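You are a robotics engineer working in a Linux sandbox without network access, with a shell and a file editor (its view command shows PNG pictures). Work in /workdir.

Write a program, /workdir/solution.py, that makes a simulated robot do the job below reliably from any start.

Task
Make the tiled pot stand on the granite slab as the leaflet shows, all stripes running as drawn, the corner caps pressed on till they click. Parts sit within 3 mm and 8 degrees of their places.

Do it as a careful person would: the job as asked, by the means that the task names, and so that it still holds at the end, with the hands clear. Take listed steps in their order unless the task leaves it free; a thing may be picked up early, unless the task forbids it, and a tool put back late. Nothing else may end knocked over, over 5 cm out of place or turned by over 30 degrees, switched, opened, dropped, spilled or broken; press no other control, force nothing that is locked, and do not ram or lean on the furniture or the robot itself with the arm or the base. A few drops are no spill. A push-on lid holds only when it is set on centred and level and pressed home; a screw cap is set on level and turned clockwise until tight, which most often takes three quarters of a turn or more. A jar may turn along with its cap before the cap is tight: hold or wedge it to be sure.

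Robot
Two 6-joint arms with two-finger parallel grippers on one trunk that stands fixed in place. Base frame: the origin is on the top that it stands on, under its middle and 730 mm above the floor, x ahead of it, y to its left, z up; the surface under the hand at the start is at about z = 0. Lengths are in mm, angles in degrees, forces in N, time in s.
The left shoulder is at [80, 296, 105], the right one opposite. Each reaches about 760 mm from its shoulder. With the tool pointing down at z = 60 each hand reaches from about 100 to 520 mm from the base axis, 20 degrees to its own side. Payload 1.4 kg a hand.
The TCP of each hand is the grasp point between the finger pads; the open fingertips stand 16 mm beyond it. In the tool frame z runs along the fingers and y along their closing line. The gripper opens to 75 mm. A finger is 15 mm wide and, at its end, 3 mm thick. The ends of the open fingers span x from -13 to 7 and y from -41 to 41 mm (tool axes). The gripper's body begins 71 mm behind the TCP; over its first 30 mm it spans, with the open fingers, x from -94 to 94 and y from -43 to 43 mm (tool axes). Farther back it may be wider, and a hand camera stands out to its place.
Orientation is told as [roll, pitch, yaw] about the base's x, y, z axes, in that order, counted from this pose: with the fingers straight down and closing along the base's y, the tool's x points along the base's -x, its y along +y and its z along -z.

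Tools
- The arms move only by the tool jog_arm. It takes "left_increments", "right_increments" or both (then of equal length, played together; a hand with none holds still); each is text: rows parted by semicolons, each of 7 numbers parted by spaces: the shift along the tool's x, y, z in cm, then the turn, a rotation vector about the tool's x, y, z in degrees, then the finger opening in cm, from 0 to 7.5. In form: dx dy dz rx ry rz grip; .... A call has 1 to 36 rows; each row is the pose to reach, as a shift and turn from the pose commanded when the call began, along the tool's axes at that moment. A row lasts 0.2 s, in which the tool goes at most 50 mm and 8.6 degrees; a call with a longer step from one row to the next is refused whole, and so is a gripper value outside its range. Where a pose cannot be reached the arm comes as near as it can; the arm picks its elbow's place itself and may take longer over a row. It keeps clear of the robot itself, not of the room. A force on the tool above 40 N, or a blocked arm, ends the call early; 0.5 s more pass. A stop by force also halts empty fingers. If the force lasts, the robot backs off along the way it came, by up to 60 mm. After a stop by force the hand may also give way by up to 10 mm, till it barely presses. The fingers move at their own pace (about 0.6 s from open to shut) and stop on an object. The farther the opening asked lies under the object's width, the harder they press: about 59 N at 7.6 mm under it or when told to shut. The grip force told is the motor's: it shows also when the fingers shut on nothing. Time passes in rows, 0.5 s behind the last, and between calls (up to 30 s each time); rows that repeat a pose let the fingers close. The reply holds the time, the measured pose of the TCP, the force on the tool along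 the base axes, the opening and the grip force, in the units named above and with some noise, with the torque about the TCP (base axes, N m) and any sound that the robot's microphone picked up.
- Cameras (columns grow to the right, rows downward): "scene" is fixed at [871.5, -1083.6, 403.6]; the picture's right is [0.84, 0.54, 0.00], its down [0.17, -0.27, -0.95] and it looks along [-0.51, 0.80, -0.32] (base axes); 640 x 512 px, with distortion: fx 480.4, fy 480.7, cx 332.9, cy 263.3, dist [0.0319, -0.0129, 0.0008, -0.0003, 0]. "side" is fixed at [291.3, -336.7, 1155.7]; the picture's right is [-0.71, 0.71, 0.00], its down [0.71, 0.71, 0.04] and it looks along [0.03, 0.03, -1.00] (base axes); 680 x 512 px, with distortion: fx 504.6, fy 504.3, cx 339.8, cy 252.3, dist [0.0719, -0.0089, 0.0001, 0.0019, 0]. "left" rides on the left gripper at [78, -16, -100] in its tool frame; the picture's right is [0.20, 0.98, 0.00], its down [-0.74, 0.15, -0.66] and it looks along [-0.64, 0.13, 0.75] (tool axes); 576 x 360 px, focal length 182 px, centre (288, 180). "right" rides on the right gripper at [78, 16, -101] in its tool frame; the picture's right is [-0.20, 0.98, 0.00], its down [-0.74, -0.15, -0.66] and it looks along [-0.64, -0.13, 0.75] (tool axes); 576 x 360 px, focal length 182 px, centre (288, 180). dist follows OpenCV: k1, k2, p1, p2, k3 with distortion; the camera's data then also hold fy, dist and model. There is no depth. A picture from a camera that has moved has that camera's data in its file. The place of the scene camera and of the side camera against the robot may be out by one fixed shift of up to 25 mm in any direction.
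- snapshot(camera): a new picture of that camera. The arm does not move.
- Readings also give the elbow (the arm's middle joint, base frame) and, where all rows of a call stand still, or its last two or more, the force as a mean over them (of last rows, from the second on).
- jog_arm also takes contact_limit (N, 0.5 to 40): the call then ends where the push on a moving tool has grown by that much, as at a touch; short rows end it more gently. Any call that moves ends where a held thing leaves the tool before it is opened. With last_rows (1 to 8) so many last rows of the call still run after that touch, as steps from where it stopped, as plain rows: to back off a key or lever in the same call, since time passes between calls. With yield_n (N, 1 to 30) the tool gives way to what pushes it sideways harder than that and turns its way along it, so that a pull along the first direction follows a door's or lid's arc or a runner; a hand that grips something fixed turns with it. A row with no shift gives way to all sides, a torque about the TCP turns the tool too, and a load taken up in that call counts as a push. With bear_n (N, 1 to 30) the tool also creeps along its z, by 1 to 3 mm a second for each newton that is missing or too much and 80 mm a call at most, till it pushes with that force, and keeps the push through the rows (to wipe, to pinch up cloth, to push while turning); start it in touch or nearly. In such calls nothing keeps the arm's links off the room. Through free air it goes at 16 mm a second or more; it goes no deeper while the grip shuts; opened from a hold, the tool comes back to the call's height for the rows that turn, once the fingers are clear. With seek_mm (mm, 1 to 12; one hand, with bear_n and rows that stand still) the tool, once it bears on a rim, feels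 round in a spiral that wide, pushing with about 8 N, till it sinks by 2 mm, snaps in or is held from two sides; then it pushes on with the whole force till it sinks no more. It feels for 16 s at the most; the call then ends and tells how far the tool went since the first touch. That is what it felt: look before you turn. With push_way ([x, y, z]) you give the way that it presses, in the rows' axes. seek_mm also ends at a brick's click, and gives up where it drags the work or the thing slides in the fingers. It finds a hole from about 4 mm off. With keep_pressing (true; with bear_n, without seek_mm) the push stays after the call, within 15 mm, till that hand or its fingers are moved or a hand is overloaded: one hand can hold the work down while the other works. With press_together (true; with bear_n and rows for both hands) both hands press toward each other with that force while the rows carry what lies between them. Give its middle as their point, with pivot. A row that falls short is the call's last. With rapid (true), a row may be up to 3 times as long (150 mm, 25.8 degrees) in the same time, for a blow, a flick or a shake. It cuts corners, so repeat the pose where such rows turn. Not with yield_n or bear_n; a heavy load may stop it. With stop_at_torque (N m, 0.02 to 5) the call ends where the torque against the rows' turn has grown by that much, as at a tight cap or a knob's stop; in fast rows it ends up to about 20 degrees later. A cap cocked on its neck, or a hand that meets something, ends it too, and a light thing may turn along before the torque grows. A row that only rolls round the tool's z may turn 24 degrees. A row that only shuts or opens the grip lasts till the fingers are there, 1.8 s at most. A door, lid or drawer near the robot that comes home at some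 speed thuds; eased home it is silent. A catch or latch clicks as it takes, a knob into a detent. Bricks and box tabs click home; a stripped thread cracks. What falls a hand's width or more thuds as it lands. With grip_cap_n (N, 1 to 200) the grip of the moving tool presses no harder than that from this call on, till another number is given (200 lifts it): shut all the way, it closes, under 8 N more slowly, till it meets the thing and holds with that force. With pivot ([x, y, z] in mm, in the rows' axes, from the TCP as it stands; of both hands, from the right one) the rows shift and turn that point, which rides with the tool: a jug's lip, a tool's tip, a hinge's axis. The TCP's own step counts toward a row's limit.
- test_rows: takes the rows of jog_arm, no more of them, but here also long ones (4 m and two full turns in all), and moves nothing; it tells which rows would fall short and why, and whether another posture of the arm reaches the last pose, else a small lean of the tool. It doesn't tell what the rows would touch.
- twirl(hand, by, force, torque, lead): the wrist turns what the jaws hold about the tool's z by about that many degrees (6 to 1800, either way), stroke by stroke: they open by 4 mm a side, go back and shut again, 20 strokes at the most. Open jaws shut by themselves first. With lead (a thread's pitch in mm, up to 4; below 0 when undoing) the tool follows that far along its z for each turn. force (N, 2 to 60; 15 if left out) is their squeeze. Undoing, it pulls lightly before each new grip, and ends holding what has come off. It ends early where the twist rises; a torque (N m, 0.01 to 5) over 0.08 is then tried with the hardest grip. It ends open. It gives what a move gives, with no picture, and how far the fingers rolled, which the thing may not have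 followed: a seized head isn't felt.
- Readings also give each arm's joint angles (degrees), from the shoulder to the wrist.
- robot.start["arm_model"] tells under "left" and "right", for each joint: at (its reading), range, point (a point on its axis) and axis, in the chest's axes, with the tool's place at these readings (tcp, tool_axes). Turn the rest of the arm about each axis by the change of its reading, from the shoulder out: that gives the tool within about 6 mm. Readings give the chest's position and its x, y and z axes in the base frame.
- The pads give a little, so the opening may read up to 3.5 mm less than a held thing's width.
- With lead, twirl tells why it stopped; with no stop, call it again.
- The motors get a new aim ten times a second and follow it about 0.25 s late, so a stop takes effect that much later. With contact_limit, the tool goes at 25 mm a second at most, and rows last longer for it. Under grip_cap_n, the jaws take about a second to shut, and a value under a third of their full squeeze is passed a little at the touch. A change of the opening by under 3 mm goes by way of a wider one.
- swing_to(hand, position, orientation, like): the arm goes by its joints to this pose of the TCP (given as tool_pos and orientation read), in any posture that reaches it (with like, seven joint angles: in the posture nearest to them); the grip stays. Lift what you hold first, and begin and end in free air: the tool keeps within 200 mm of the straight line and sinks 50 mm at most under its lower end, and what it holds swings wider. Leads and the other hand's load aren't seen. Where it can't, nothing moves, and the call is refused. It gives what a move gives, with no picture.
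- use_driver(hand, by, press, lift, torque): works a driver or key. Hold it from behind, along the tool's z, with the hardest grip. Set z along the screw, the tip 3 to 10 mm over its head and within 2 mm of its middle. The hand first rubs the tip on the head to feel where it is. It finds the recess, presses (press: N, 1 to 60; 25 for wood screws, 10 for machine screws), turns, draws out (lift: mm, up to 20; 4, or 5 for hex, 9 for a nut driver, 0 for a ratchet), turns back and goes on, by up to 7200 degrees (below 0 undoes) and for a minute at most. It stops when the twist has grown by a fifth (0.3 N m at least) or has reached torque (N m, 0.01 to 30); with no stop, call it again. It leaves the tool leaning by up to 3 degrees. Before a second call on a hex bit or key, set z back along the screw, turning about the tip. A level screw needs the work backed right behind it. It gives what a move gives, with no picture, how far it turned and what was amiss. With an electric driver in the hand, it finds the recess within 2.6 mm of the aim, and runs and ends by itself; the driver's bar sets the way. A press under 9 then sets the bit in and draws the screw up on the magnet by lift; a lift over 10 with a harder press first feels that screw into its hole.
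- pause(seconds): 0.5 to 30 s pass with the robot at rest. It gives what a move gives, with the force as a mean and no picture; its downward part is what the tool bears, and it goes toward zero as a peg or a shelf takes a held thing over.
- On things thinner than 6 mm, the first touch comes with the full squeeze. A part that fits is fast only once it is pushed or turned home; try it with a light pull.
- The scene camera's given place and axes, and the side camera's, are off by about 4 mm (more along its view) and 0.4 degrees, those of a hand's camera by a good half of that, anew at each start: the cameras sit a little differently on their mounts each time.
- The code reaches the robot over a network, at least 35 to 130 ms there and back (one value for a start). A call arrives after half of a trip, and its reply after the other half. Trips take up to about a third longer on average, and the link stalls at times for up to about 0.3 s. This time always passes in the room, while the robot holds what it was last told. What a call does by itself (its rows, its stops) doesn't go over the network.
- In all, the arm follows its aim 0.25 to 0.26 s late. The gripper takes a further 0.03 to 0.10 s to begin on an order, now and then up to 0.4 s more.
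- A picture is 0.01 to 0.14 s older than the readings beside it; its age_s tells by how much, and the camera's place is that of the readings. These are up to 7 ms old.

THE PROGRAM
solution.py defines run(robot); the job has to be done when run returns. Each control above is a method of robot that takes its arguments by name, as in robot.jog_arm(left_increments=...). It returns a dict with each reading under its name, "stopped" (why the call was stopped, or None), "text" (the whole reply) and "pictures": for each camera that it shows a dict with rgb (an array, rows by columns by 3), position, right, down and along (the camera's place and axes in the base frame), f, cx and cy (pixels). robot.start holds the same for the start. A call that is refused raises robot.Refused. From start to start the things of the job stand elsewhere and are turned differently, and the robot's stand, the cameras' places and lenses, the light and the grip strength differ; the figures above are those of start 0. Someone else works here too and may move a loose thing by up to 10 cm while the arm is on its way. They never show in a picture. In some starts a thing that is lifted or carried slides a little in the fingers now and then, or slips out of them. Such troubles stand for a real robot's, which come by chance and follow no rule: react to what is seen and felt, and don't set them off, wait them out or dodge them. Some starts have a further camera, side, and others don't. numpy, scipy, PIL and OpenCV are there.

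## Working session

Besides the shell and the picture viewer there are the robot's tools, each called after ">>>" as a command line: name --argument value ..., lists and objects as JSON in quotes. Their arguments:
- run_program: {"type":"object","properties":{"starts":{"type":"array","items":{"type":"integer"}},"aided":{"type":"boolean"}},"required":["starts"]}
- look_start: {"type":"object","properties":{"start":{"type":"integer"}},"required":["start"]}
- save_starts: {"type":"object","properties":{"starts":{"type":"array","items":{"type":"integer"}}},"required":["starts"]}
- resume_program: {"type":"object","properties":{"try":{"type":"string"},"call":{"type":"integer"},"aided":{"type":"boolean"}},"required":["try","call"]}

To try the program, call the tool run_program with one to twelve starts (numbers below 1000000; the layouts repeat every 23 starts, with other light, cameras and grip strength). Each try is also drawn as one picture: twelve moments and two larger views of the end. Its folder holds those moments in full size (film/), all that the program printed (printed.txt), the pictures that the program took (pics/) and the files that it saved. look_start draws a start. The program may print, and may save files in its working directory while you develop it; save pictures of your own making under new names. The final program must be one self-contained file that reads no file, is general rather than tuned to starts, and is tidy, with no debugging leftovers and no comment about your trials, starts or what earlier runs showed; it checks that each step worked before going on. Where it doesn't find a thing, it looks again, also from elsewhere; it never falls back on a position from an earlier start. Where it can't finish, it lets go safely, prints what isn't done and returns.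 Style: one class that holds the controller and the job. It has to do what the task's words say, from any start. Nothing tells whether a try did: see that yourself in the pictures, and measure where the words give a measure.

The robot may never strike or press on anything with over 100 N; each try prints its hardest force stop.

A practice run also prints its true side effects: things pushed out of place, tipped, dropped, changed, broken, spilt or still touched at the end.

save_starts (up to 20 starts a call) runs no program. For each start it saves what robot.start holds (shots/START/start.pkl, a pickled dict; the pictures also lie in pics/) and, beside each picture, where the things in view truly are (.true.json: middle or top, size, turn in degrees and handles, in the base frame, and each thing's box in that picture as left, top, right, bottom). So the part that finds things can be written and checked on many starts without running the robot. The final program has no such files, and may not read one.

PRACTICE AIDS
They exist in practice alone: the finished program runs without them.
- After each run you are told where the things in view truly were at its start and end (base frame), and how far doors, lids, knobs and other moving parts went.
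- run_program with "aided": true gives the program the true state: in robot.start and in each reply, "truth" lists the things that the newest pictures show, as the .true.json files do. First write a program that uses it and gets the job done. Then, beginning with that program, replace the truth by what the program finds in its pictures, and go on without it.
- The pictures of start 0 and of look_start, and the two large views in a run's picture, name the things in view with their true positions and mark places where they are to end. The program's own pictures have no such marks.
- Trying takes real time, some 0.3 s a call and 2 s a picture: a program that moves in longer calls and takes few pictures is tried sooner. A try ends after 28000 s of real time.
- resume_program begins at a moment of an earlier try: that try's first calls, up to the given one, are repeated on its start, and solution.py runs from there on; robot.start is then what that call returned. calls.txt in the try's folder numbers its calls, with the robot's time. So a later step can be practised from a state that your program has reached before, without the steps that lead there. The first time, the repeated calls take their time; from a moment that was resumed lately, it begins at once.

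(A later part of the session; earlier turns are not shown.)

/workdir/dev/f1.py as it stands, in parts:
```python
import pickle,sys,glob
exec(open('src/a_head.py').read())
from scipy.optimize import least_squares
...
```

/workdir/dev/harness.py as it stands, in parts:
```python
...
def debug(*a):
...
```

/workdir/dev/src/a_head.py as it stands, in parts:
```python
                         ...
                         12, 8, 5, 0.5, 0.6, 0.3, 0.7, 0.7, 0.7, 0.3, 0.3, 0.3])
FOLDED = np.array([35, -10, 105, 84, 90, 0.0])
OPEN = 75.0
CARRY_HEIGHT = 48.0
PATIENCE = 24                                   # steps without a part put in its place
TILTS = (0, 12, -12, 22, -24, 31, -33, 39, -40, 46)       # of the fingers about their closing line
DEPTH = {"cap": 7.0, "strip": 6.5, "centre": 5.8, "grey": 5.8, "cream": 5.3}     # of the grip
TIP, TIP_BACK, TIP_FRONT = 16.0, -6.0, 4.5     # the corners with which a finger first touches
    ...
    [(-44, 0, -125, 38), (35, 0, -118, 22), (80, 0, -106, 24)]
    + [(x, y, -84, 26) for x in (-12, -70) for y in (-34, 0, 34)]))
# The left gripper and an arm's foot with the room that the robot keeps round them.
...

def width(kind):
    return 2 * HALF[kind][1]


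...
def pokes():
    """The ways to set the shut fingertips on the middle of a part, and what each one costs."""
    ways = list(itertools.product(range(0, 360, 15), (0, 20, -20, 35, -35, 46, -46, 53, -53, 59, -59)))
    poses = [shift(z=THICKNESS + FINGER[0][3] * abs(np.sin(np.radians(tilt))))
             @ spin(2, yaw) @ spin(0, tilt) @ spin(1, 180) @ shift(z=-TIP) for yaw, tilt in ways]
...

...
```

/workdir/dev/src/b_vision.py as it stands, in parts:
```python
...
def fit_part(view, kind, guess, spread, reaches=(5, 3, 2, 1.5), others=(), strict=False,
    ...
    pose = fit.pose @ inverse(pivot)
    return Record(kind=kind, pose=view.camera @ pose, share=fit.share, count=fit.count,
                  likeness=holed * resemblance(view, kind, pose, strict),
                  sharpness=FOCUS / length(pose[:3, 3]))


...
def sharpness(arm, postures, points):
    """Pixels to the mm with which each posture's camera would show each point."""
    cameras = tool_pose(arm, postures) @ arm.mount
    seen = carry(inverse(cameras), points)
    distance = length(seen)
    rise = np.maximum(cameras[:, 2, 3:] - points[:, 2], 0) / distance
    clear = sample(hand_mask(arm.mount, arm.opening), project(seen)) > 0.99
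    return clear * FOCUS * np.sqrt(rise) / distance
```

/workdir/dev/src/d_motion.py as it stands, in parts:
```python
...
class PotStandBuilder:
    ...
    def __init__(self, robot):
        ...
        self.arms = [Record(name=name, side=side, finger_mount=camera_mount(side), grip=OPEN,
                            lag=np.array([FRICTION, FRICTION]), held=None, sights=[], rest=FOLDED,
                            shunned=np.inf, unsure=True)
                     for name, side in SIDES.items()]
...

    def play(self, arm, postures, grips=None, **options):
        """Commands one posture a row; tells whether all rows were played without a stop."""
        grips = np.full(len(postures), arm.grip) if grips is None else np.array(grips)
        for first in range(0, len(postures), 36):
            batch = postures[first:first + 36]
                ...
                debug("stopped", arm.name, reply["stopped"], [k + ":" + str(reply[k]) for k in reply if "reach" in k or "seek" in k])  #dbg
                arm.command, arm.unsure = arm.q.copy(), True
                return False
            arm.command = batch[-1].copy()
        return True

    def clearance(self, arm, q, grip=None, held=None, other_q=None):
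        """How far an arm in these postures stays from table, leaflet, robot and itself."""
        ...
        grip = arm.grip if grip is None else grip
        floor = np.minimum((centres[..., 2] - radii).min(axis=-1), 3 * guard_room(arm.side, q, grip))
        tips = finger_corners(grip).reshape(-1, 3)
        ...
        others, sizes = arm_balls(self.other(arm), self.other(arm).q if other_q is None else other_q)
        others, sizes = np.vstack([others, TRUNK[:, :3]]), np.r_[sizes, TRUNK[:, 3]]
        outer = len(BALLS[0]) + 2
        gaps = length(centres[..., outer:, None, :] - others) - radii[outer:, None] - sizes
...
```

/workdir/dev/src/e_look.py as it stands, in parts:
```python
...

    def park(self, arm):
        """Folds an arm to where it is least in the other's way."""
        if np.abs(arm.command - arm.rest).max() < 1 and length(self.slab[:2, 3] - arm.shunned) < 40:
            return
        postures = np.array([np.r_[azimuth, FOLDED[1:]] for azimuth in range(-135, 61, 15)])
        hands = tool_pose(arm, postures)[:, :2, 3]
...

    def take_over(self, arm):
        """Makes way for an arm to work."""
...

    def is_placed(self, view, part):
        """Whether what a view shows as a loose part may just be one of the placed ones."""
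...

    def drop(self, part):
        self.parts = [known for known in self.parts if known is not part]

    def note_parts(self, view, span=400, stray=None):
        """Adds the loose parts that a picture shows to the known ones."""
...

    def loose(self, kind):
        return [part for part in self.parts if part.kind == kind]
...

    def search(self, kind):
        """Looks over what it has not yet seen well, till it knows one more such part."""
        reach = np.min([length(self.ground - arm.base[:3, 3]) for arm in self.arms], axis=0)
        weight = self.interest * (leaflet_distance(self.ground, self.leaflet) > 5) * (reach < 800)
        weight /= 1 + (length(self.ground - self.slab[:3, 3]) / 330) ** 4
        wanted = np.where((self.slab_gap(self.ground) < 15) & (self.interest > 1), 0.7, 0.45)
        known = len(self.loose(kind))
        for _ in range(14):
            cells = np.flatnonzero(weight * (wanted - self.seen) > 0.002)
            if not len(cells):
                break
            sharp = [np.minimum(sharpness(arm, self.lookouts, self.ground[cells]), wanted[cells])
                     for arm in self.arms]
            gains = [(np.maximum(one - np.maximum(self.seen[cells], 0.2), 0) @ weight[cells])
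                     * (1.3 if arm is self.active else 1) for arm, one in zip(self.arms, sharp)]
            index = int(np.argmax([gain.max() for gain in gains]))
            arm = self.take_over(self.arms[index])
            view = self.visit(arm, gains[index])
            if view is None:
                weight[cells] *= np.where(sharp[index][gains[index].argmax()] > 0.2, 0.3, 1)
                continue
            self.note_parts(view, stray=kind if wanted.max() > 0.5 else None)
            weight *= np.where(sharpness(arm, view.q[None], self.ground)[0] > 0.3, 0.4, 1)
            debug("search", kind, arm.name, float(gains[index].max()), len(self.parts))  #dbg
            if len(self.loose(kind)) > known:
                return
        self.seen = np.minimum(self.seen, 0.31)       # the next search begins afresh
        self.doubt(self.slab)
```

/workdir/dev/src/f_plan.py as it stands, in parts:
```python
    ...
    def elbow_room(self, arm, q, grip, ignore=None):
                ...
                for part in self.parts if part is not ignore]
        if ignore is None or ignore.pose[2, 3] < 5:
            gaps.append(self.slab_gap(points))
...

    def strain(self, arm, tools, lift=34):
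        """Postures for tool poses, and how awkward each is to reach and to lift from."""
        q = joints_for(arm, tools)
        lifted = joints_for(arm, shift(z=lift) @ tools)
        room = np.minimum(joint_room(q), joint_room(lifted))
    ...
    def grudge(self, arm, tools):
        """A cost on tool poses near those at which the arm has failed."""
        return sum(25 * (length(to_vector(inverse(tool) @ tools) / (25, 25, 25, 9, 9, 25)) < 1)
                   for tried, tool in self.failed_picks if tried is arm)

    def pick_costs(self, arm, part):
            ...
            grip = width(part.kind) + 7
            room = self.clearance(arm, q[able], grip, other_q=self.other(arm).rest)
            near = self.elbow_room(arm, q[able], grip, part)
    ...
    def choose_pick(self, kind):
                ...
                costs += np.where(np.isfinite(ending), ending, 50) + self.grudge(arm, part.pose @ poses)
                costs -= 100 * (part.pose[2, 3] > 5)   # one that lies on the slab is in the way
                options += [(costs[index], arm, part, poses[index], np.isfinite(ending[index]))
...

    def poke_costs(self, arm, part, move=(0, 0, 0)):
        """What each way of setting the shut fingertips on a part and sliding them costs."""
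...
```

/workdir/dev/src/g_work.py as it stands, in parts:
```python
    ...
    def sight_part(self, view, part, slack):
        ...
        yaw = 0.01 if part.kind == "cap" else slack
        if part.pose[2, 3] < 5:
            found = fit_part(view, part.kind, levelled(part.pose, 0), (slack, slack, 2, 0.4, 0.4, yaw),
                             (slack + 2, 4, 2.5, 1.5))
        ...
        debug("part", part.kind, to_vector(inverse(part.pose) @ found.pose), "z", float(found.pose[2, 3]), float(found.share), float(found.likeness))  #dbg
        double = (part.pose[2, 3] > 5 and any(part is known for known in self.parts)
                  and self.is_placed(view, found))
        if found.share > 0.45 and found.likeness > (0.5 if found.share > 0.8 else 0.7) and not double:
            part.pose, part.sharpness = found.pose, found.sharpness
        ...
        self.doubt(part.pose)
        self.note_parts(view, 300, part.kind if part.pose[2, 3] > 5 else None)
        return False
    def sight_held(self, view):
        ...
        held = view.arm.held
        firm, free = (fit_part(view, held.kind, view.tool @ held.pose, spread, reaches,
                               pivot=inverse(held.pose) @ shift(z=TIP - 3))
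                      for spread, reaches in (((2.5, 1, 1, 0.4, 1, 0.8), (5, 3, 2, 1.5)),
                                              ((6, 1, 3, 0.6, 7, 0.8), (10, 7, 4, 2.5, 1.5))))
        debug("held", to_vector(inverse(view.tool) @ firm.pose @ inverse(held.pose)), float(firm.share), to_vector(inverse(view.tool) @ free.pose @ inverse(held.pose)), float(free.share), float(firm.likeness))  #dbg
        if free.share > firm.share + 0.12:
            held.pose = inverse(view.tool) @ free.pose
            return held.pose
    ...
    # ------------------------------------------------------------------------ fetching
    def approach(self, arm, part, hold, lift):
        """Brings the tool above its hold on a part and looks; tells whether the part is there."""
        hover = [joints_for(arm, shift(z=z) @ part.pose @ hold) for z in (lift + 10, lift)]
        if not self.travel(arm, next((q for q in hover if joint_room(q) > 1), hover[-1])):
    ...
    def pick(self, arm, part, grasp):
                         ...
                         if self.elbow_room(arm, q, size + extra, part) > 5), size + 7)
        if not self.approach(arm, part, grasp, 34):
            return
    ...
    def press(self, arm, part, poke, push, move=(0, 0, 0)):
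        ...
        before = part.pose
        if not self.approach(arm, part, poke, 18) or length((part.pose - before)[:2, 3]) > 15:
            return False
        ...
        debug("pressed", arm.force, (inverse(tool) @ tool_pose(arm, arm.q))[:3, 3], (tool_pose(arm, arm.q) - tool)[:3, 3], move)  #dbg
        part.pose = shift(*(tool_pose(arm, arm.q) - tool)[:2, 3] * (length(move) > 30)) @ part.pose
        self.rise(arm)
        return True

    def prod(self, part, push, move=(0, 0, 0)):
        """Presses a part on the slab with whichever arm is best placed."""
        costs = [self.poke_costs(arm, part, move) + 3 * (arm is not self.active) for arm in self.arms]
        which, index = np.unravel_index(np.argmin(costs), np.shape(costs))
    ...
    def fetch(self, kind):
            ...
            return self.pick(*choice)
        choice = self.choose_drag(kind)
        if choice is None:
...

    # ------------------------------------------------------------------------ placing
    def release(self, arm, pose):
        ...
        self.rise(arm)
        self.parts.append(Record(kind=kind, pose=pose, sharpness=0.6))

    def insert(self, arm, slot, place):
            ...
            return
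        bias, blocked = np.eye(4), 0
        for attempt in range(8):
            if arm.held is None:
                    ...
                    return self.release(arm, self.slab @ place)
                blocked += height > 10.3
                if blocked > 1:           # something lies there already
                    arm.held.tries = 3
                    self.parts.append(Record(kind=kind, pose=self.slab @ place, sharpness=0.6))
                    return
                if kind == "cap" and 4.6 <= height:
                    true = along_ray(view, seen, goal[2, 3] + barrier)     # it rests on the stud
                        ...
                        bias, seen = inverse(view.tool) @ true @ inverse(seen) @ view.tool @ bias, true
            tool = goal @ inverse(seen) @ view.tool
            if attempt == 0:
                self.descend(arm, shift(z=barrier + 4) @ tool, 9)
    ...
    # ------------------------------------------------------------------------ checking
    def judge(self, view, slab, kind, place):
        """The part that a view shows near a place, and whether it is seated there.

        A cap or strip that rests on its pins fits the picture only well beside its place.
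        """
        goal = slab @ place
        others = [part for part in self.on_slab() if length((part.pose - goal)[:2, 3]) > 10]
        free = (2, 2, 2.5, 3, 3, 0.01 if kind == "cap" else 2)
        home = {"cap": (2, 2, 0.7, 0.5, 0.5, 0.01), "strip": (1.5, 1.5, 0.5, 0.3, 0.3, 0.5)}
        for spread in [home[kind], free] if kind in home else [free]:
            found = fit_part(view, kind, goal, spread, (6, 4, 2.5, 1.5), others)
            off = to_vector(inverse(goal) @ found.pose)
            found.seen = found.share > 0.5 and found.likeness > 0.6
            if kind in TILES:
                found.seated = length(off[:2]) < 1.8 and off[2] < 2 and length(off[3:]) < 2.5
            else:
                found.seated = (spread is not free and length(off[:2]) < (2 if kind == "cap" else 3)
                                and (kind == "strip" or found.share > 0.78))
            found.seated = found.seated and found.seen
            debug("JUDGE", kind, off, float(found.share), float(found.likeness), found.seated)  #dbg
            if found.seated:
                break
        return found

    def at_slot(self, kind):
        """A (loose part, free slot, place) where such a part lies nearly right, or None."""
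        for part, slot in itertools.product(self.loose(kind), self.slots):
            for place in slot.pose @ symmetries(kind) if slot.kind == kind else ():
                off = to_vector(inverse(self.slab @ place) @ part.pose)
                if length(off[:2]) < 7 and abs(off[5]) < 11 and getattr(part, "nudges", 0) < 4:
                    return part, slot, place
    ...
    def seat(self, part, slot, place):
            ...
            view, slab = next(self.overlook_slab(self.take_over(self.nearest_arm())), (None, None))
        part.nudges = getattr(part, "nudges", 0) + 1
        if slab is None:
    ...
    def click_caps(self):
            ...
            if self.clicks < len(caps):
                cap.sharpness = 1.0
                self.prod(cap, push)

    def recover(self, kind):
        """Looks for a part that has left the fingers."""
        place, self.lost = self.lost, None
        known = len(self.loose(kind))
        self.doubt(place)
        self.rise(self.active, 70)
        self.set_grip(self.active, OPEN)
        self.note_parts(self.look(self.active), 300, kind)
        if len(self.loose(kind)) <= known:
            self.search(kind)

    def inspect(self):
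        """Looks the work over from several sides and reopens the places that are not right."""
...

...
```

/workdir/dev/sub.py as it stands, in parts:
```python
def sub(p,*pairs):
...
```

```bash
cd /workdir/dev; cp -r src /tmp/src_011; cat > /tmp/e1.py <<'E'
import sys; sys.path.insert(0,'/workdir/dev')
from sub import *
sub('a_head.py',
("FOLDED = np.array([35, -10, 105, 84, 90, 0.0])\n","FOLDED = np.array([35, -10, 105, 84, 90, 0.0])\nPARKED = np.array([12, -16, 62, 80, 90, 0.0])     # with the hand high above the other's way\n"),
("TILTS = (0, 12, -12, 22, -24, 31, -33, 39, -40, 46)       # of","TILTS = (0, 12, -12, 22, -24, 31, -33, 39)      # of"),
("CARRY_HEIGHT = 48.0\n","CARRY_HEIGHT = 48.0\nEASY_REACH, FULL_REACH = 540.0, 830.0           # from a shoulder to a part\nRUN_UP = 11.0                                   # from the fingertips to a part that they shove\n"),
)
sub('b_vision.py',
('''    cameras = tool_pose(arm, postures) @ arm.mount
    seen = carry(inverse(cameras), points)
    distance = length(seen)
    rise = np.maximum(cameras[:, 2, 3:] - points[:, 2], 0) / distance
    clear = sample(hand_mask(arm.mount, arm.opening), project(seen)) > 0.99
    return clear * FOCUS * np.sqrt(rise) / distance
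''','''    mask, sharp = hand_mask(arm.mount, arm.opening), []
    for first in range(0, len(postures), 200):
        cameras = tool_pose(arm, postures[first:first + 200]) @ arm.mount
        seen = carry(inverse(cameras), points)
        distance = length(seen)
        rise = np.maximum(cameras[:, 2, 3:] - points[:, 2], 0) / distance
        clear = sample(mask, project(seen)) > 0.99
        sharp.append(np.float32(clear * FOCUS * np.sqrt(rise) / distance))
    return np.vstack(sharp)
'''))
sub('d_motion.py',
('''held=None, sights=[], rest=FOLDED,
                            shunned=np.inf, unsure=True)''','''held=None, sights=[], unsure=True)'''),
('''    def play(self, arm, postures, grips=None, **options):
        """Commands one posture a row; tells whether all rows were played without a stop."""
        grips = np.full(len(postures), arm.grip) if grips is None else np.array(grips)
''','''    def play(self, arm, postures, grips=None, retreat=True, **options):
        """Commands one posture a row; tells whether all rows were played without a stop.

        Where the robot keeps the arm off itself, the arm goes back a few rows.
        """
        grips = np.full(len(postures), arm.grip) if grips is None else np.array(grips)
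        track = np.vstack([arm.command, postures])
'''),
('''                arm.command, arm.unsure = arm.q.copy(), True
                return False
''','''                arm.command, arm.unsure = arm.q.copy(), True
                if retreat and "would meet" in reply["text"]:
                    nearest = np.argmin(length(track - arm.q))
                    self.play(arm, track[nearest::-1][:7], retreat=False)
                return False
'''),
("np.r_[sizes, TRUNK[:, 3]]\n        outer","np.r_[sizes + 20, TRUNK[:, 3]]\n        outer"),
("3 * guard_room(arm.side, q, grip))","3 * guard_room(arm.side, q, grip) - 12)"),
)
cut('e_look.py','    def park(self, arm):','    def take_over','''    def park(self, arm):
        """Takes an arm up out of the other's way; tells whether it is there."""
        return length(arm.command - PARKED) < 1 or self.travel(arm, PARKED)

''')
cut('e_look.py','    def is_placed(','    def drop(','''    def is_raised(self, part):
        """Whether a loose part lies on the slab rather than on the table."""
        return part.pose[2, 3] > 3 and self.slab_gap(carry(part.pose, outline(part.kind))).min() < 5

    def is_placed(self, view, part):
        """Whether what a view shows as a loose part may just be one of the placed ones."""
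        seen = along_ray(view, part.pose, SLAB_TOP)
        for fixed in self.on_slab():
            off = inverse(fixed.pose) @ seen
            if part.kind == "strip":
                alike = fixed.kind == "strip" and abs(off[1, 3]) < 14 and abs(off[1, 0]) < 0.2
            else:
                alike = HALF[fixed.kind] == HALF[part.kind] and length(off[:2, 3]) < 9
            if alike:
                return True
        return False

''')
cut('e_look.py','    def note_parts(','    def loose(','''    def reach_to(self, points):
        """How far points lie from the nearer shoulder, as seen from above."""
        return np.min([length(points[..., :2] - arm.base[:2, 3]) for arm in self.arms], axis=0)

    def note_parts(self, view, span=400, stray=None):
        """Adds the loose parts on the table, and those of the stray kind on the slab."""
        shown = self.in_sight(view, self.ground) & (
            np.abs(self.ground - view.camera[:3, 3])[:, :2].max(axis=1) < span - 60)
        self.seen = np.maximum(self.seen, shown * sharpness(view.arm, view.q[None], self.ground)[0])
        found = [part for part in find_parts(view, span)
                 if self.slab_gap(carry(part.pose, 0.7 * outline(part.kind))).min() > 0]
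        if stray:
            found += [part for part in find_parts(view, span, stray) if part.sharpness > 0.55
                      and self.is_raised(part) and not self.is_placed(view, part)]
        for part in found:
            corners = carry(part.pose, 0.7 * outline(part.kind) + (0, 0, THICKNESS))
            if self.in_sight(view, corners).mean() < 0.6 or self.reach_to(corners).min() > FULL_REACH:
                continue
            rivals = [known for known in self.parts if overlap(known, part)]
            if all(part.sharpness > min(0.85 * known.sharpness, 0.7) for known in rivals):
                self.parts = [known for known in self.parts if not overlap(known, part)] + [part]

''')
cut('e_look.py','    def search(self, kind):',None,'''    def search(self, kind):
        """Looks over what it has not yet seen well, till it knows one more such part."""
        weight = (self.interest * (leaflet_distance(self.ground, self.leaflet) > 5)
                  * (self.reach_to(self.ground) < FULL_REACH - 30))
        weight /= 1 + (length(self.ground - self.slab[:3, 3]) / 330) ** 4
        known, wanted = len(self.loose(kind)), 0.45
        for _ in range(14):
            cells = np.flatnonzero(weight * (wanted - self.seen) > 0.002)
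            if not len(cells):
                break
            sharp = [np.minimum(sharpness(arm, self.lookouts, self.ground[cells]), wanted)
                     for arm in self.arms]
            gains = [(np.maximum(one - np.maximum(self.seen[cells], 0.2), 0) @ weight[cells])
                     * (1.3 if arm is self.active else 1) for arm, one in zip(self.arms, sharp)]
            index = int(np.argmax([gain.max() for gain in gains]))
            arm = self.take_over(self.arms[index])
            view = self.visit(arm, gains[index])
            if view is None:
                weight[cells] *= np.where(sharp[index][gains[index].argmax()] > 0.2, 0.3, 1)
                continue
            self.note_parts(view)
            weight *= np.where(sharpness(arm, view.q[None], self.ground)[0] > 0.3, 0.4, 1)
            debug("search", kind, arm.name, float(gains[index].max()), len(self.parts))  #dbg
            if len(self.loose(kind)) > known:
                return
        self.seen = np.minimum(self.seen, 0.31)       # the next search begins afresh
        self.search_slab(kind)

    def search_slab(self, kind):
        """Looks over the slab from several sides for a part that has fallen on it."""
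        known = len(self.loose(kind))
        for view, _ in self.overlook_slab(self.take_over(self.nearest_arm()), 4):
            self.note_parts(view, 300, kind)
            debug("search slab", kind, len(self.parts))  #dbg
            if len(self.loose(kind)) > known:
                return
''')
s=open('/workdir/dev/src/f_plan.py').read().replace('other_q=self.other(arm).rest','other_q=PARKED');open('/workdir/dev/src/f_plan.py','w').write(s)
sub('f_plan.py',
("if ignore is None or ignore.pose[2, 3] < 5:","if ignore is None or not self.is_raised(ignore):"),
("costs -= 100 * (part.pose[2, 3] > 5)   # one","costs -= 100 * self.is_raised(part)    # one"),
('''        """A cost on tool poses near those at which the arm has failed."""
        return sum(25 * (length(to_vector(inverse(tool) @ tools) / (25, 25, 25, 9, 9, 25)) < 1)
                   for tried, tool in self.failed_picks if tried is arm)
''','''        """A cost on tool poses near those at which the arm has failed; infinite after three."""
        count = sum(length(to_vector(inverse(tool) @ tools) / (25, 25, 25, 9, 9, 25)) < 1
                    for tried, tool in self.failed_picks if tried is arm)
        return np.where(count < 3, 25 * count, np.inf)
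'''),
('''    def strain(self, arm, tools, lift=34):''','''    def strain(self, arm, tools):'''),
("shift(z=lift) @ tools","shift(z=34) @ tools"),
)
cut('f_plan.py','    def poke_costs(',None,'''    def poke_costs(self, arm, part, offset=np.eye(4), move=(0, 0, 0)):
        """What each way costs of setting the shut fingertips at a part and sliding them."""
        poses, costs = pokes()
        start = part.pose @ offset @ poses
        for tools in (start, shift(*move) @ start):
            q, strain = self.strain(arm, tools)
            costs = costs + strain / 2
            able = np.isfinite(costs)
            if not able.any():
                return costs
            room = self.clearance(arm, q[able], 0, other_q=PARKED)
            room = np.minimum(room, self.elbow_room(arm, q[able], 0, part) + 8)
            costs[able] += np.where(room > 1, 10 / np.maximum(room, 1), np.inf)
        return costs + self.grudge(arm, start)

    def awkwardness(self, part, spots):
        """How ill a part would lie at these spots: far off, or close to other things."""
        far = np.maximum(self.reach_to(spots[..., :3, 3]) - EASY_REACH, 0)
        return far / 5 + (40 - self.table_room(part.kind, spots, part)) / 4

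    def shoves(self, part):
        """Yields (cost, offset, move) for the straight pushes that leave a part lying better."""
        strip, shares = part.kind == "strip", np.linspace(0, 1, 15)[:, None]
        for turn, along in itertools.product(range(0, 360, 15), (0, 55, -55) if strip else (0,)):
            way = spin(2, turn)[:3, 0]
            if strip and abs(way[1]) < 0.7:
                continue
            track = (along, 0, THICKNESS / 2) - np.arange(60)[:, None] * way
            start = track[np.argmax(box_distance(track, np.eye(4), half_size(part.kind)) >= RUN_UP)]
            way = levelled(part.pose, 0)[:3, :3] @ way
            moves = shares * way * (70 if along else 140)
            spots = np.array([shift(*move) @ part.pose for move in moves])
            room = self.table_room(part.kind, spots, part)
            costs = self.awkwardness(part, spots) + length(moves) / 30 + 3 * bool(along)
            costs[np.minimum.accumulate(room) < min(room[0], 2) - 2] += 20
            best = 3 + np.argmin(costs[3:])
            if costs[best] < costs[0] + 4:
                yield (costs[best] - costs[0], shift(*start[:2], 2.5 - THICKNESS),
                       moves[best] + (RUN_UP - 3) * way)

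    def choose_shove(self, kind):
        """The best (arm, part, poke, move) to push a part to where it can be grasped, or None."""
        options, poses = [], pokes()[0]
        for part in self.loose(kind):
            for cost, offset, move in () if self.is_raised(part) else self.shoves(part):
                skin = carry(offset @ poses, finger_skin(0))
                gap = box_distance(skin, np.eye(4), half_size(kind)).min(axis=1)
                for arm in self.arms:
                    costs = (self.poke_costs(arm, part, offset, move) / 2 + cost
                             + np.maximum(4 - gap, 0))
                    options.append((costs.min(), arm, part, offset @ poses[costs.argmin()], move))
        best = min(options, key=lambda option: option[0], default=(np.inf,))
        return best[1:] if np.isfinite(best[0]) else None
''')
sub('g_work.py',
('''        if part.pose[2, 3] < 5:
            found''','''        raised = self.is_raised(part)
        if not raised:
            found'''),
('''        double = (part.pose[2, 3] > 5 and any(part is known for known in self.parts)
                  and self.is_placed(view, found))
''','''        double = raised and any(part is known for known in self.parts) and self.is_placed(view, found)
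'''),
("part.kind if part.pose[2, 3] > 5 else None","part.kind if raised else None"),
('''        firm, free = (fit_part(view, held.kind, view.tool @ held.pose, spread, reaches,
                               pivot=inverse(held.pose) @ shift(z=TIP - 3))
                      for spread, reaches in (((2.5, 1, 1, 0.4, 1, 0.8), (5, 3, 2, 1.5)),
                                              ((6, 1, 3, 0.6, 7, 0.8), (10, 7, 4, 2.5, 1.5))))
''','''        strip = held.kind == "strip"
        tight = (2.5, 0.5, 0.7, 0.3, 0.4, 0.5) if strip else (2.5, 1, 1, 0.4, 1, 0.8)
        firm, free = (fit_part(view, held.kind, view.tool @ held.pose, spread, reaches,
                               pivot=inverse(held.pose) @ shift(z=TIP - 3))
                      for spread, reaches in ((tight, (5, 3, 2, 1.5)),
                                              ((6, 1, 3, 0.6, 7, 0.8), (10, 7, 4, 2.5, 1.5))))
'''),
("        if free.share > firm.share + 0.12:\n","        if free.share > firm.share + (0.25 if strip else 0.12) and not (strip and firm.share > 0.6):\n"),
('''    def approach(self, arm, part, hold, lift):''','''    def approach(self, arm, part, hold):'''),
("for z in (lift + 10, lift)]","for z in (44, 34)]"),
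("self.approach(arm, part, grasp, 34)","self.approach(arm, part, grasp)"),
("self.approach(arm, part, poke, 18)","self.approach(arm, part, poke)"),
("        part.pose = shift(*(tool_pose(arm, arm.q) - tool)[:2, 3] * (length(move) > 30)) @ part.pose\n",""),
("self.poke_costs(arm, part, move) + 3","self.poke_costs(arm, part, move=move) + 3"),
)
cut('g_work.py','        choice = self.choose_drag(kind)','    # ------------------------------------------------------------------------ placing','''        choice = self.choose_shove(kind)
        return self.search(kind) if choice is None else self.shove(*choice)

''')
sub('g_work.py',
('''    def prod(self''','''    def shove(self, arm, part, poke, move):
        """Pushes a part over the table with the shut fingertips and looks where it has gone."""
        debug("shove", part.kind, arm.name, part.pose[:2, 3], move, float(180 - lean(poke)), (poke @ shift(z=TIP))[:3, 3])  #dbg
        tool = part.pose @ poke
        if self.press(arm, part, poke, 0.5, move):
            self.failed_picks.append((arm, tool))
            part.pose = shift(*move * (1 - RUN_UP / length(move))) @ part.pose
            self.rise(arm, 80)
            self.sight_part(self.look(arm), part, 6)

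    def prod(self'''),
("        bias, blocked = np.eye(4), 0\n","        bias, trim, blocked = np.eye(4), np.zeros(2), 0\n"),
('''                blocked += height > 10.3
                if blocked > 1:           # something lies there already
                    arm.held.tries = 3
                    self.parts.append(Record(kind=kind, pose=self.slab @ place, sharpness=0.6))
                    return
''','''                blocked += height > barrier + 5.5
                if blocked > 1:           # something lies there already
                    return
                trim = np.clip(trim - 0.6 * ((view.tool - tool) @ (0, 0, TIP, 1))[:2], -3, 3)
'''),
("            tool = goal @ inverse(seen) @ view.tool\n","            tool = shift(*trim) @ goal @ inverse(seen) @ view.tool\n"),
)
E
python3 /tmp/e1.py; grep -n 'def insert' -A52 src/g_work.py | tail -30
```

```text
184-            if attempt > 1:
185-                if kind == "cap":         # too small for its distance to be told by its size
186-                    aside = (along_ray(view, seen, goal[2, 3] + 1) - goal)[:2, 3]
187-                if (height < 4.6 and length(aside) < (2.2 if kind == "cap" else 2.8)
188-                        or kind in TILES and attempt > 2 and height < 7 and length(aside) < 1.5):
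189-                    return self.release(arm, self.slab @ place)
190-                blocked += height > barrier + 5.5
191-                if blocked > 1:           # something lies there already
192-                    return
193-                trim = np.clip(trim - 0.6 * ((view.tool - tool) @ (0, 0, TIP, 1))[:2], -3, 3)
194-                if kind == "cap" and 4.6 <= height:
195-                    true = along_ray(view, seen, goal[2, 3] + barrier)     # it rests on the stud
196-                    if height < 11:
197-                        bias, seen = inverse(view.tool) @ true @ inverse(seen) @ view.tool @ bias, true
198-            tool = shift(*trim) @ goal @ inverse(seen) @ view.tool
199-            if attempt == 0:
200-                self.descend(arm, shift(z=barrier + 4) @ tool, 9)
201-            elif attempt in (4, 6) and kind not in TILES and height < barrier + 2:
202-                down = -inverse(tool)[:3, 2]
203-                self.play(arm, np.array([arm.q] * 3), bear_n=6, seek_mm=3, push_way=down.tolist())
204-            else:
205-                self.descend(arm, tool, barrier + 10, push=4)
206-
207-    def set_down(self, arm):
208-        """Puts the held part where it can be taken up with a better grasp."""
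209-        kind = arm.held.kind
210-        spot, _ = self.free_spot(arm, kind, inverse(arm.held.pose))
211-        if spot is None:
212-            raise LookupError(f"there is no room to set the {NAMES[kind]} down")
213-        debug("spot", spot[:2, 3])  #dbg
```

```bash
cd /workdir/dev; cat t45.py; cat > /tmp/e2.py <<'E'
import sys; sys.path.insert(0,'/workdir/dev')
from sub import *
sub('g_work.py',
("                trim = np.clip(trim - 0.6 * ((view.tool - tool) @ (0, 0, TIP, 1))[:2], -3, 3)\n",
 "                trim = np.clip(0.4 * trim + 0.6 * ((tool - view.tool) @ (0, 0, TIP, 1))[:2], -3, 3)\n"),
("        self.parts.append(Record(kind=kind, pose=pose, sharpness=0.6))","        self.parts.append(loose_part(kind, pose))"),
("self.parts.append(Record(kind=part.kind, pose=self.slab @ part.pose, sharpness=0.6))","self.parts.append(loose_part(part.kind, self.slab @ part.pose))"),
('getattr(part, "nudges", 0) < 4','part.nudges < 4'),
('part.nudges = getattr(part, "nudges", 0) + 1','part.nudges += 1'),
("                cap.sharpness = 1.0\n",""),
)
cut('g_work.py','    def judge(','    def at_slot','''    def judge(self, view, slab, kind, place):
        """The part that a view shows near a place, and whether it is seated there.

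        A cap or strip that rests on its pins fits the picture only well beside its place.
        """
        goal = slab @ place
        others = [part for part in self.on_slab() if length((part.pose - goal)[:2, 3]) > 10]
        free = (2, 2, 2.5, 3, 3, 0.01 if kind == "cap" else 2)
        home = {"cap": (2, 2, 0.7, 0.5, 0.5, 0.01), "strip": (1.5, 1.5, 0.5, 0.3, 0.3, 0.5)}
        found = fit_part(view, kind, goal, home.get(kind, free), (6, 4, 2.5, 1.5)[kind != "cap":], others)
        off = to_vector(inverse(goal) @ found.pose)
        if kind == "cap":
            found.seated = found.share > 0.78 and found.likeness > 0.6 and length(off[:2]) < 2
        elif kind == "strip":
            found.seated = found.share > 0.65 and found.likeness > 0.25 and length(off[:2]) < 3
        else:
            found.seated = (found.share > 0.5 and found.likeness > 0.6
                            and length(off[:2]) < 1.8 and off[2] < 2 and length(off[3:]) < 3)
        debug("JUDGE", kind, off, float(found.share), float(found.likeness), found.seated)  #dbg
        if not found.seated:
            found = fit_part(view, kind, goal, free, (6, 4, 2.5, 1.5), others)
            found.seated = False
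            debug("judge free", kind, to_vector(inverse(goal) @ found.pose), float(found.share), float(found.likeness))  #dbg
        found.seen = found.seated or found.share > 0.5 and found.likeness > 0.6
        return found

''')
cut('g_work.py','    def recover(','    def inspect','''    def recover(self, kind):
        """Looks for a part that has left the fingers."""
        def nearby():
            return sum(length((part.pose - place)[:2, 3]) < 150 for part in self.loose(kind))

        place, self.lost = levelled(self.lost, 0), None
        known, by_slab = nearby(), self.slab_gap(place[None, :3, 3])[0] < 100
        self.doubt(place)
        self.rise(self.active, 70)
        self.set_grip(self.active, OPEN)
        self.note_parts(self.look(self.active), 300, kind if by_slab else None)
        if by_slab and nearby() <= known:
            self.search_slab(kind)

''')
sub('a_head.py',('''def width(kind):''','''def loose_part(kind, pose, sharpness=0.6):
    """A part that is not yet known to be in its place, and how sharply it has been seen."""
    return Record(kind=kind, pose=pose, sharpness=sharpness, nudges=0)


def width(kind):'''))
sub('b_vision.py',('''    return Record(kind=kind, pose=view.camera @ pose, share=fit.share, count=fit.count,
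                  likeness=holed * resemblance(view, kind, pose, strict),
                  sharpness=FOCUS / length(pose[:3, 3]))
''','''    part = loose_part(kind, view.camera @ pose, FOCUS / length(pose[:3, 3]))
    part.share, part.likeness = fit.share, holed * resemblance(view, kind, pose, strict)
    return part
'''))
E
python3 /tmp/e2.py; cat > src/h_run.py <<'E'


def run(robot):
    PotStandBuilder(robot).work()
E
sed -i "s/    for a in j.arms: a.__dict__.setdefault('unsure', True).*/    for p in j.parts: p.__dict__.setdefault('nudges', 0)/" harness.py; ./build.sh
cat > t36.py <<'E'
from off import *
import off; off.debug=lambda *a:0
class R: 
    class Refused(Exception): pass
for s in map(int,sys.argv[1:]):
    r=R();r.start=pickle.load(open(f'/workdir/shots/{s}/start.pkl','rb'));j=PotStandBuilder(r)
    T=truth(s);S=[t for t in T if 'slab' in t['name']][0];j.slab=flat(*S['centre'][:2],S['yaw']);j.leaflet=flat(900,0,0)
    j.parts=[loose_part(KN[t['name']],flat(*t['centre'][:2],t['yaw']),1) for t in T if t['name'] in KN and 'slab' not in t['name']]
    if s==9: j.parts.append(loose_part('cap',flat(131,-295,0)))
    if s==6: j.parts.append(loose_part('cap',flat(766,-352,0)))
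    for a in j.arms: a.q=PARKED.copy()
    out=[]
    for kind in STEPS:
        for sl in [x for x in j.slots if x.kind==kind]:
            keepS=j.slots;j.slots=[sl];c=[j.slot_costs(a,kind,grasps(kind)[0])[0] for a in j.arms];j.slots=keepS
            if not np.isfinite(np.min(c)): out.append(f'SLOT {kind} {(j.slab@sl.pose)[:2,3].round()}')
        for p in j.loose(kind):
            e=[j.slot_costs(a,kind,grasps(kind)[0])[0] for a in j.arms]
            for k in range(6):
                c=[j.pick_costs(a,p) for a in j.arms]
                if np.isfinite(np.min(c)):
                    if not np.isfinite(np.min(np.add(c,e))): out.append('h')
                    break
                t=time.time();keepP=j.loose;j.loose=lambda k:[p];dr=j.choose_shove(kind);j.loose=keepP
                out.append(f'\n   {"shove" if dr else "NONE"} {kind} {p.pose[:2,3].round()} yaw {heading(p.pose):.0f} d {j.reach_to(p.pose[:3,3]):.0f}')
                if not dr: break
                a,_,poke,move=dr;tool=p.pose@poke
                out.append(f'{a.name} move {move[:2].round()} tip {(tool@shift(z=TIP))[:3,3].round()} dir {tool[:3,2].round(2)} q {joints_for(a,tool).round()} gap {box_distance(carry(poke,finger_skin(0)),np.eye(4),half_size(kind)).min():.1f} {time.time()-t:.1f}s')
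                p.pose=shift(*move*(1-RUN_UP/length(move)))@p.pose
        j.parts=[p for p in j.parts if p.kind!=kind]
    print(s,S['centre'][:2],*out,flush=True)
E
python3 t36.py 0 1 2 3 4 5 6 7 8 9 10 11 > /tmp/a.txt 2>&1 & python3 t36.py 12 13 14 15 16 17 18 19 20 21 22 34 > /tmp/b.txt 2>&1; wait; cat /tmp/a.txt /tmp/b.txt | sed -E 's/([^ ]) +/\1 /g'
```

```text
from off import *
import off; off.debug=lambda *a:0
V=pickle.load(open('insp.pkl','rb'));R={}
for run,i,v,sl,pl in V:
    f=fit_slab(v,sl,pl,(2,2,2,.4,.4,1),(3,2,1.5));sl=v.camera@f.pose
    for p in pl:
        if p.kind=='cap': continue
        oth=[Record(kind=q.kind,pose=sl@q.pose) for q in pl if q is not p];g=sl@p.pose
        if p.kind=='strip':
            f=fit_part(v,'strip',g,(1.5,1.5,.5,.3,.3,.5),(3,2,1.5),oth);o=to_vector(inverse(g)@f.pose)
            R.setdefault('strip',[]).append((length(o[:2]),f.share,f.likeness));continue
        for nm,H in [('ok',np.eye(4))]+[('ride',spin(2,a)@shift(-2.5,0,-2.8)@spin(1,6.6)@spin(2,-a)) for a in (0,90,180,270)]:
            for re_ in ((4,2.5,1.5),(6,4,2.5,1.5)):
                f=fit_part(v,p.kind,g@H,(2,2,2.5,3,3,2),re_,oth);o=to_vector(inverse(g@H)@f.pose)
                R.setdefault((p.kind,nm,re_[0]),[]).append((length(o[:2]),o[2],length(o[3:]),f.share,f.likeness))
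for k,r in R.items():
    r=np.array(r);print(k,len(r),*[np.percentile(c,[5,50,95]).round(1) for c in r.T],'' if k=='strip' else ((r[:,0]<1.8)&(r[:,1]<2)&(r[:,2]<3)&(r[:,3]>.5)).mean().round(2))
1953 ../solution.py
0 [354.0, -350.0] 
   shove strip [ 781. -356.] yaw -84 d 723 right move [-77. 12.] tip [ 796. -305. 5.] dir [ 0.79 -0.12 -0.6 ] q [-2. 75. 31. 20. 95. 94.] gap -1.1 1.8s 
   shove strip [ 715. -346.] yaw -84 d 656 right move [-18. -22.] tip [ 727. -268. 4.] dir [ 0.54 0.21 -0.82] q [ 4. 66. 36. 43. 80. -104.] gap 2.8 2.5s 
   shove strip [ 704. -359.] yaw -84 d 647 right move [-78. -8.] tip [ 718. -302. 4.] dir [ 0.57 0.06 -0.82] q [ 3. 63. 42. 39. 88. -92.] gap 2.7 2.5s 
   shove strip [ 637. -366.] yaw -84 d 581 right move [-45. -17.] tip [ 651. -304. 3.] dir [ 0.34 0.04 -0.94] q [ 4. 60. 42. 58. 89. -92.] gap 4.5 1.2s 
   shove strip [ 603. -379.] yaw -84 d 549 right move [21. 8.] tip [ 589. -441. 3.] dir [ 0.34 -0.05 -0.94] q [-21. 49. 62. 48. 86. 79.] gap 7.9 0.8s 
   shove strip [ 614. -375.] yaw -84 d 559 right move [-23. -16.] tip [ 628. -306. 3.] dir [ 0.34 0.04 -0.94] q [-6. 55. 51. 54. 86. 78.] gap 5.0 1.2s 
   shove grey [ 128. -209.] yaw -47 d 114 right move [ 3. 78.] tip [ 126. -254. 4.] dir [-0.55 0.17 -0.82] q [ 18. 1. 140. 69. 71. -60.] gap 4.3 2.1s
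1 [418.0, 169.0] 
   shove cream [714. 190.] yaw -140 d 663 left move [-130. 47.] tip [753. 176. 5.] dir [ 0.68 -0.25 -0.69] q [ 12. 67. 42. 24. 84. -95.] gap 0.5 0.9s 
   shove cream [682. 465.] yaw -150 d 644 left move [-133. 36.] tip [725. 453. 5.] dir [ 0.72 -0. -0.69] q [-20. 69. 38. 28. 76. 75.] gap 3.5 0.9s
2 [330.0, -50.0]
3 [465.0, -181.0] 
   shove cap [ 741. -416.] yaw -165 d 691 right move [-143. -38.] tip [ 760. -411. 5.] dir [ 0.72 0. -0.69] q [ -7. 70. 36. 27. 85. -95.] gap 0.5 0.9s h h 
   shove cream [ 119. -194.] yaw 68 d 121 right move [-9. 67.] tip [ 125. -235. 3.] dir [-0.04 -0.34 -0.94] q [ 46. -12. 143. 65. 101. 55.] gap 6.1 1.8s
4 [295.0, -52.0]
5 [400.0, -145.0] 
   shove strip [ 599. -580.] yaw -88 d 607 right move [-76. 18.] tip [ 618. -530. 3.] dir [ 0.34 0.01 -0.94] q [ -21. 62. 38. 61. 83. -112.] gap 4.5 3.3s 
   shove strip [ 798. -321.] yaw 178 d 738 right move [-53. 57.] tip [ 763. -340. 5.] dir [ 0.72 -0.03 -0.69] q [-8. 71. 33. 29. 86. 86.] gap 5.8 1.5s h
6 [424.0, -164.0] h 
   shove cap [ 766. -352.] yaw 0 d 708 right move [-133. 36.] tip [ 786. -357. 5.] dir [ 0.8 0. -0.6] q [ -1. 72. 37. 17. 89. -91.] gap 1.9 1.0s 
   shove strip [ 622. -466.] yaw 86 d 586 right move [-66. -32.] tip [ 647. -401. 3.] dir [ 0.34 -0.02 -0.94] q [ -6. 62. 37. 60. 89. -92.] gap 5.0 3.5s h
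7 [310.0, -39.0] h
8 [403.0, 154.0] h
9 [325.0, -41.0] h 
   shove cap [ 131. -295.] yaw 0 d 71 right move [105. 105.] tip [ 114. -312. 5.] dir [-0.51 0.51 -0.69] q [-22. 11. 139. 75. 74. -74.] gap 3.3 2.7s
10 [336.0, 58.0] h
11 [410.0, 156.0] 
   shove grey [794. 231.] yaw 101 d 737 left move [ -3. -38.] tip [797. 268. 5.] dir [ 0.78 0.15 -0.6 ] q [ 2. 75. 31. 20. 100. 98.] gap 6.0 0.4s 
   shove grey [792. 204.] yaw 101 d 738 left move [12. 36.] tip [779. 165. 5.] dir [ 0.76 -0.26 -0.6 ] q [ 13. 72. 37. 17. 85. -94.] gap 2.6 0.4s 
   shove grey [801. 230.] yaw 101 d 744 left move [-19. -55.] tip [814. 268. 5.] dir [ 0.84 0.16 -0.52] q [ 2. 78. 30. 13. 101. 97.] gap 5.8 0.4s 
   shove grey [786. 185.] yaw 101 d 735 left move [ -3. -38.] tip [788. 222. 5.] dir [ 0.78 0.15 -0.6 ] q [ 6. 72. 37. 18. 104. 101.] gap 6.0 0.5s 
   shove grey [784. 158.] yaw 101 d 737 left move [-12. -36.] tip [797. 197. 5.] dir [ 0.86 -0.06 -0.52] q [ 5. 74. 38. 8. 91. 90.] gap 6.1 0.5s 
   shove grey [775. 133.] yaw 101 d 734 left move [ -3. -38.] tip [778. 170. 5.] dir [ 0.8 -0.06 -0.6 ] q [ 8. 72. 38. 16. 93. 92.] gap 6.2 0.6s 
   shove cream [757. 418.] yaw 47 d 707 left move [-131. 69.] tip [790. 401. 5.] dir [ 0.78 -0.18 -0.6 ] q [ -9. 75. 30. 23. 73. -104.] gap -1.1 0.7s h
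12 [333.0, 122.0]
13 [330.0, -150.0]
14 [330.0, 150.0]
15 [343.0, -11.0]
16 [410.0, -226.0] 
   shove strip [ 746. -386.] yaw -144 d 691 right move [-126. 20.] tip [ 775. -391. 5.] dir [ 0.79 -0.12 -0.6 ] q [-11. 69. 43. 14. 88. 89.] gap -1.1 2.7s
17 [330.0, 50.0]
18 [322.0, -133.0]
19 [310.0, 205.0]
20 [330.0, 150.0]
21 [331.0, 47.0] 
   shove grey [148. 342.] yaw 82 d 98 left move [101. -79.] tip [116. 367. 3.] dir [-0.31 0.13 -0.94] q [-32. -17. 146. 62. 107. 36.] gap 6.1 2.3s
22 [323.0, -141.0]
34 [410.0, 156.0] 
   shove grey [794. 231.] yaw 101 d 737 left move [ -3. -38.] tip [797. 268. 5.] dir [ 0.78 0.15 -0.6 ] q [ 2. 75. 31. 20. 100. 98.] gap 6.0 0.5s 
   shove grey [792. 204.] yaw 101 d 738 left move [12. 36.] tip [779. 165. 5.] dir [ 0.76 -0.26 -0.6 ] q [ 13. 72. 37. 17. 85. -94.] gap 2.6 0.5s 
   shove grey [801. 230.] yaw 101 d 744 left move [-19. -55.] tip [814. 268. 5.] dir [ 0.84 0.16 -0.52] q [ 2. 78. 30. 13. 101. 97.] gap 5.8 0.4s 
   shove grey [786. 185.] yaw 101 d 735 left move [ -3. -38.] tip [788. 222. 5.] dir [ 0.78 0.15 -0.6 ] q [ 6. 72. 37. 18. 104. 101.] gap 6.0 0.5s 
   shove grey [784. 158.] yaw 101 d 737 left move [-12. -36.] tip [797. 197. 5.] dir [ 0.86 -0.06 -0.52] q [ 5. 74. 38. 8. 91. 90.] gap 6.1 0.5s 
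   shove grey [775. 133.] yaw 101 d 734 left move [ -3. -38.] tip [778. 170. 5.] dir [ 0.8 -0.06 -0.6 ] q [ 8. 72. 38. 16. 93. 92.] gap 6.2 0.6s 
   shove cream [757. 418.] yaw 47 d 707 left move [-131. 69.] tip [790. 401. 5.] dir [ 0.78 -0.18 -0.6 ] q [ -9. 75. 30. 23. 73. -104.] gap -1.1 0.7s h
```

```bash
cd /workdir/dev; cat > /tmp/e3.py <<'E'
import sys; sys.path.insert(0,'/workdir/dev')
from sub import *
sub('a_head.py',("for y in (-34, 0, 34)]))","for y in (-24, 24)]))"),
("EASY_REACH, FULL_REACH = 540.0","EASY_REACH, FULL_REACH = 490.0"),
("    ways = list(itertools.product(range(0, 360, 15), (0, 20, -20, 35, -35, 46, -46, 53, -53, 59, -59)))\n",
 "    tilts = np.outer((20, 35, 46, 53, 58, 62), (1, -1)).ravel()\n    ways = list(itertools.product(range(0, 360, 15), (0, *tilts)))\n"))
sub('f_plan.py',("itertools.product(range(0, 360, 15), (0, 55, -55) if strip","itertools.product(range(0, 360, 10), (0, 55, -55) if strip"))
s=open('/workdir/dev/t36.py').read()
s=s.replace("        for p in j.loose(kind):\n","        for p in sorted(j.loose(kind),key=lambda p:np.min([j.pick_costs(a,p) for a in j.arms])):\n").replace("        j.parts=[p for p in j.parts if p.kind!=kind]\n","            j.drop(p)\n")
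open('/workdir/dev/t36.py','w').write(s)
E
python3 /tmp/e3.py; python3 t36.py 0 1 3 5 > /tmp/a.txt 2>&1 & python3 t36.py 6 9 11 16 21 > /tmp/b.txt 2>&1; wait; cat /tmp/a.txt /tmp/b.txt | sed -E 's/([^ ]) +/\1 /g'
```

```text
0 [354.0, -350.0] 
   shove strip [ 781. -356.] yaw -84 d 723 right move [-148. 10.] tip [ 802. -357. 5.] dir [ 0.84 0.09 -0.53] q [ -3. 73. 39. 9. 82. -95.] gap -2.4 2.7s 
   shove strip [ 644. -346.] yaw -84 d 586 right move [-108. 8.] tip [ 665. -348. 4.] dir [ 0.57 0.06 -0.82] q [-11. 52. 63. 30. 80. 75.] gap 2.8 4.2s 
   shove grey [ 128. -209.] yaw -47 d 114 right move [12. 97.] tip [ 123. -254. 4.] dir [-0.49 0.3 -0.82] q [ 9. -2. 142. 68. 68. -54.] gap 4.4 2.6s
1 [418.0, 169.0] 
   shove cream [714. 190.] yaw -140 d 663 left move [-128. 74.] tip [747. 171. 5.] dir [ 0.68 -0.25 -0.69] q [ 13. 65. 45. 23. 85. -95.] gap 0.5 1.1s 
   shove cream [682. 465.] yaw -150 d 644 left move [-146. -26.] tip [719. 472. 5.] dir [ 0.69 0.19 -0.69] q [-19. 61. 53. 19. 87. 87.] gap 0.5 1.2s
3 [465.0, -181.0] 
   shove cap [ 741. -416.] yaw -165 d 691 right move [-143. -38.] tip [ 760. -411. 5.] dir [ 0.72 0. -0.69] q [ -7. 70. 36. 27. 85. -95.] gap 0.5 1.6s h h 
   shove cream [ 119. -194.] yaw 68 d 121 right move [137. -55.] tip [ 87. -181. 3.] dir [-0.13 -0.32 -0.94] q [ 87. -5. 137. 66. 83. -72.] gap 5.3 2.1s
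5 [400.0, -145.0] 
   shove strip [ 599. -580.] yaw -88 d 607 right move [-113. 60.] tip [ 620. -591. 4.] dir [ 0.56 -0.13 -0.82] q [ -26. 53. 62. 30. 83. -101.] gap 2.3 4.3s 
   shove strip [ 798. -321.] yaw 178 d 738 right move [-52. -58.] tip [ 761. -299. 5.] dir [ 0.72 -0.03 -0.69] q [ 5. 70. 35. 28. 95. -85.] gap 6.0 2.4s 
   shove strip [ 753. -371.] yaw 178 d 697 right move [-91. 117.] tip [ 770. -392. 5.] dir [ 0.8 -0.03 -0.6 ] q [-13. 70. 40. 16. 81. 83.] gap 6.0 3.4s
6 [424.0, -164.0] h 
   shove cap [ 766. -352.] yaw 0 d 708 right move [-136. 24.] tip [ 787. -356. 5.] dir [ 0.8 0. -0.6] q [ -1. 72. 37. 17. 89. -91.] gap 0.3 2.1s 
   shove strip [ 622. -466.] yaw 86 d 586 right move [-105. 26.] tip [ 642. -471. 4.] dir [ 0.57 -0.04 -0.82] q [-24. 53. 62. 31. 79. 74.] gap 2.8 5.2s
9 [325.0, -41.0] h 
   shove cap [ 131. -295.] yaw 0 d 71 right move [98. 82.] tip [ 113. -310. 5.] dir [-0.4 0.69 -0.6 ] q [-35. 17. 137. 76. 70. -74.] gap 4.9 4.9s
11 [410.0, 156.0] 
   shove grey [794. 231.] yaw 101 d 737 left move [ -72. -129.] tip [816. 270. 5.] dir [ 0.87 0.17 -0.47] q [ 2. 76. 37. 5. 101. 96.] gap 4.8 0.7s 
   shove grey [728. 111.] yaw 101 d 694 left move [-115. 93.] tip [763. 83. 5.] dir [ 0.8 -0.06 -0.6 ] q [ 16. 74. 34. 19. 100. 98.] gap -1.1 1.3s 
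   shove cream [757. 418.] yaw 47 d 707 left move [-147. -18.] tip [802. 423. 5.] dir [ 0.81 0.25 -0.53] q [-12. 79. 28. 14. 95. 93.] gap 0.2 1.1s
16 [410.0, -226.0] 
   shove strip [ 746. -386.] yaw -144 d 691 right move [-144. 36.] tip [ 772. -393. 5.] dir [ 0.79 -0.12 -0.6 ] q [-11. 68. 45. 13. 88. 88.] gap -1.1 3.2s
21 [331.0, 47.0] 
   shove grey [148. 342.] yaw 82 d 98 left move [101. -79.] tip [116. 367. 3.] dir [-0.31 0.13 -0.94] q [-32. -17. 146. 62. 107. 36.] gap 6.1 3.3s
```

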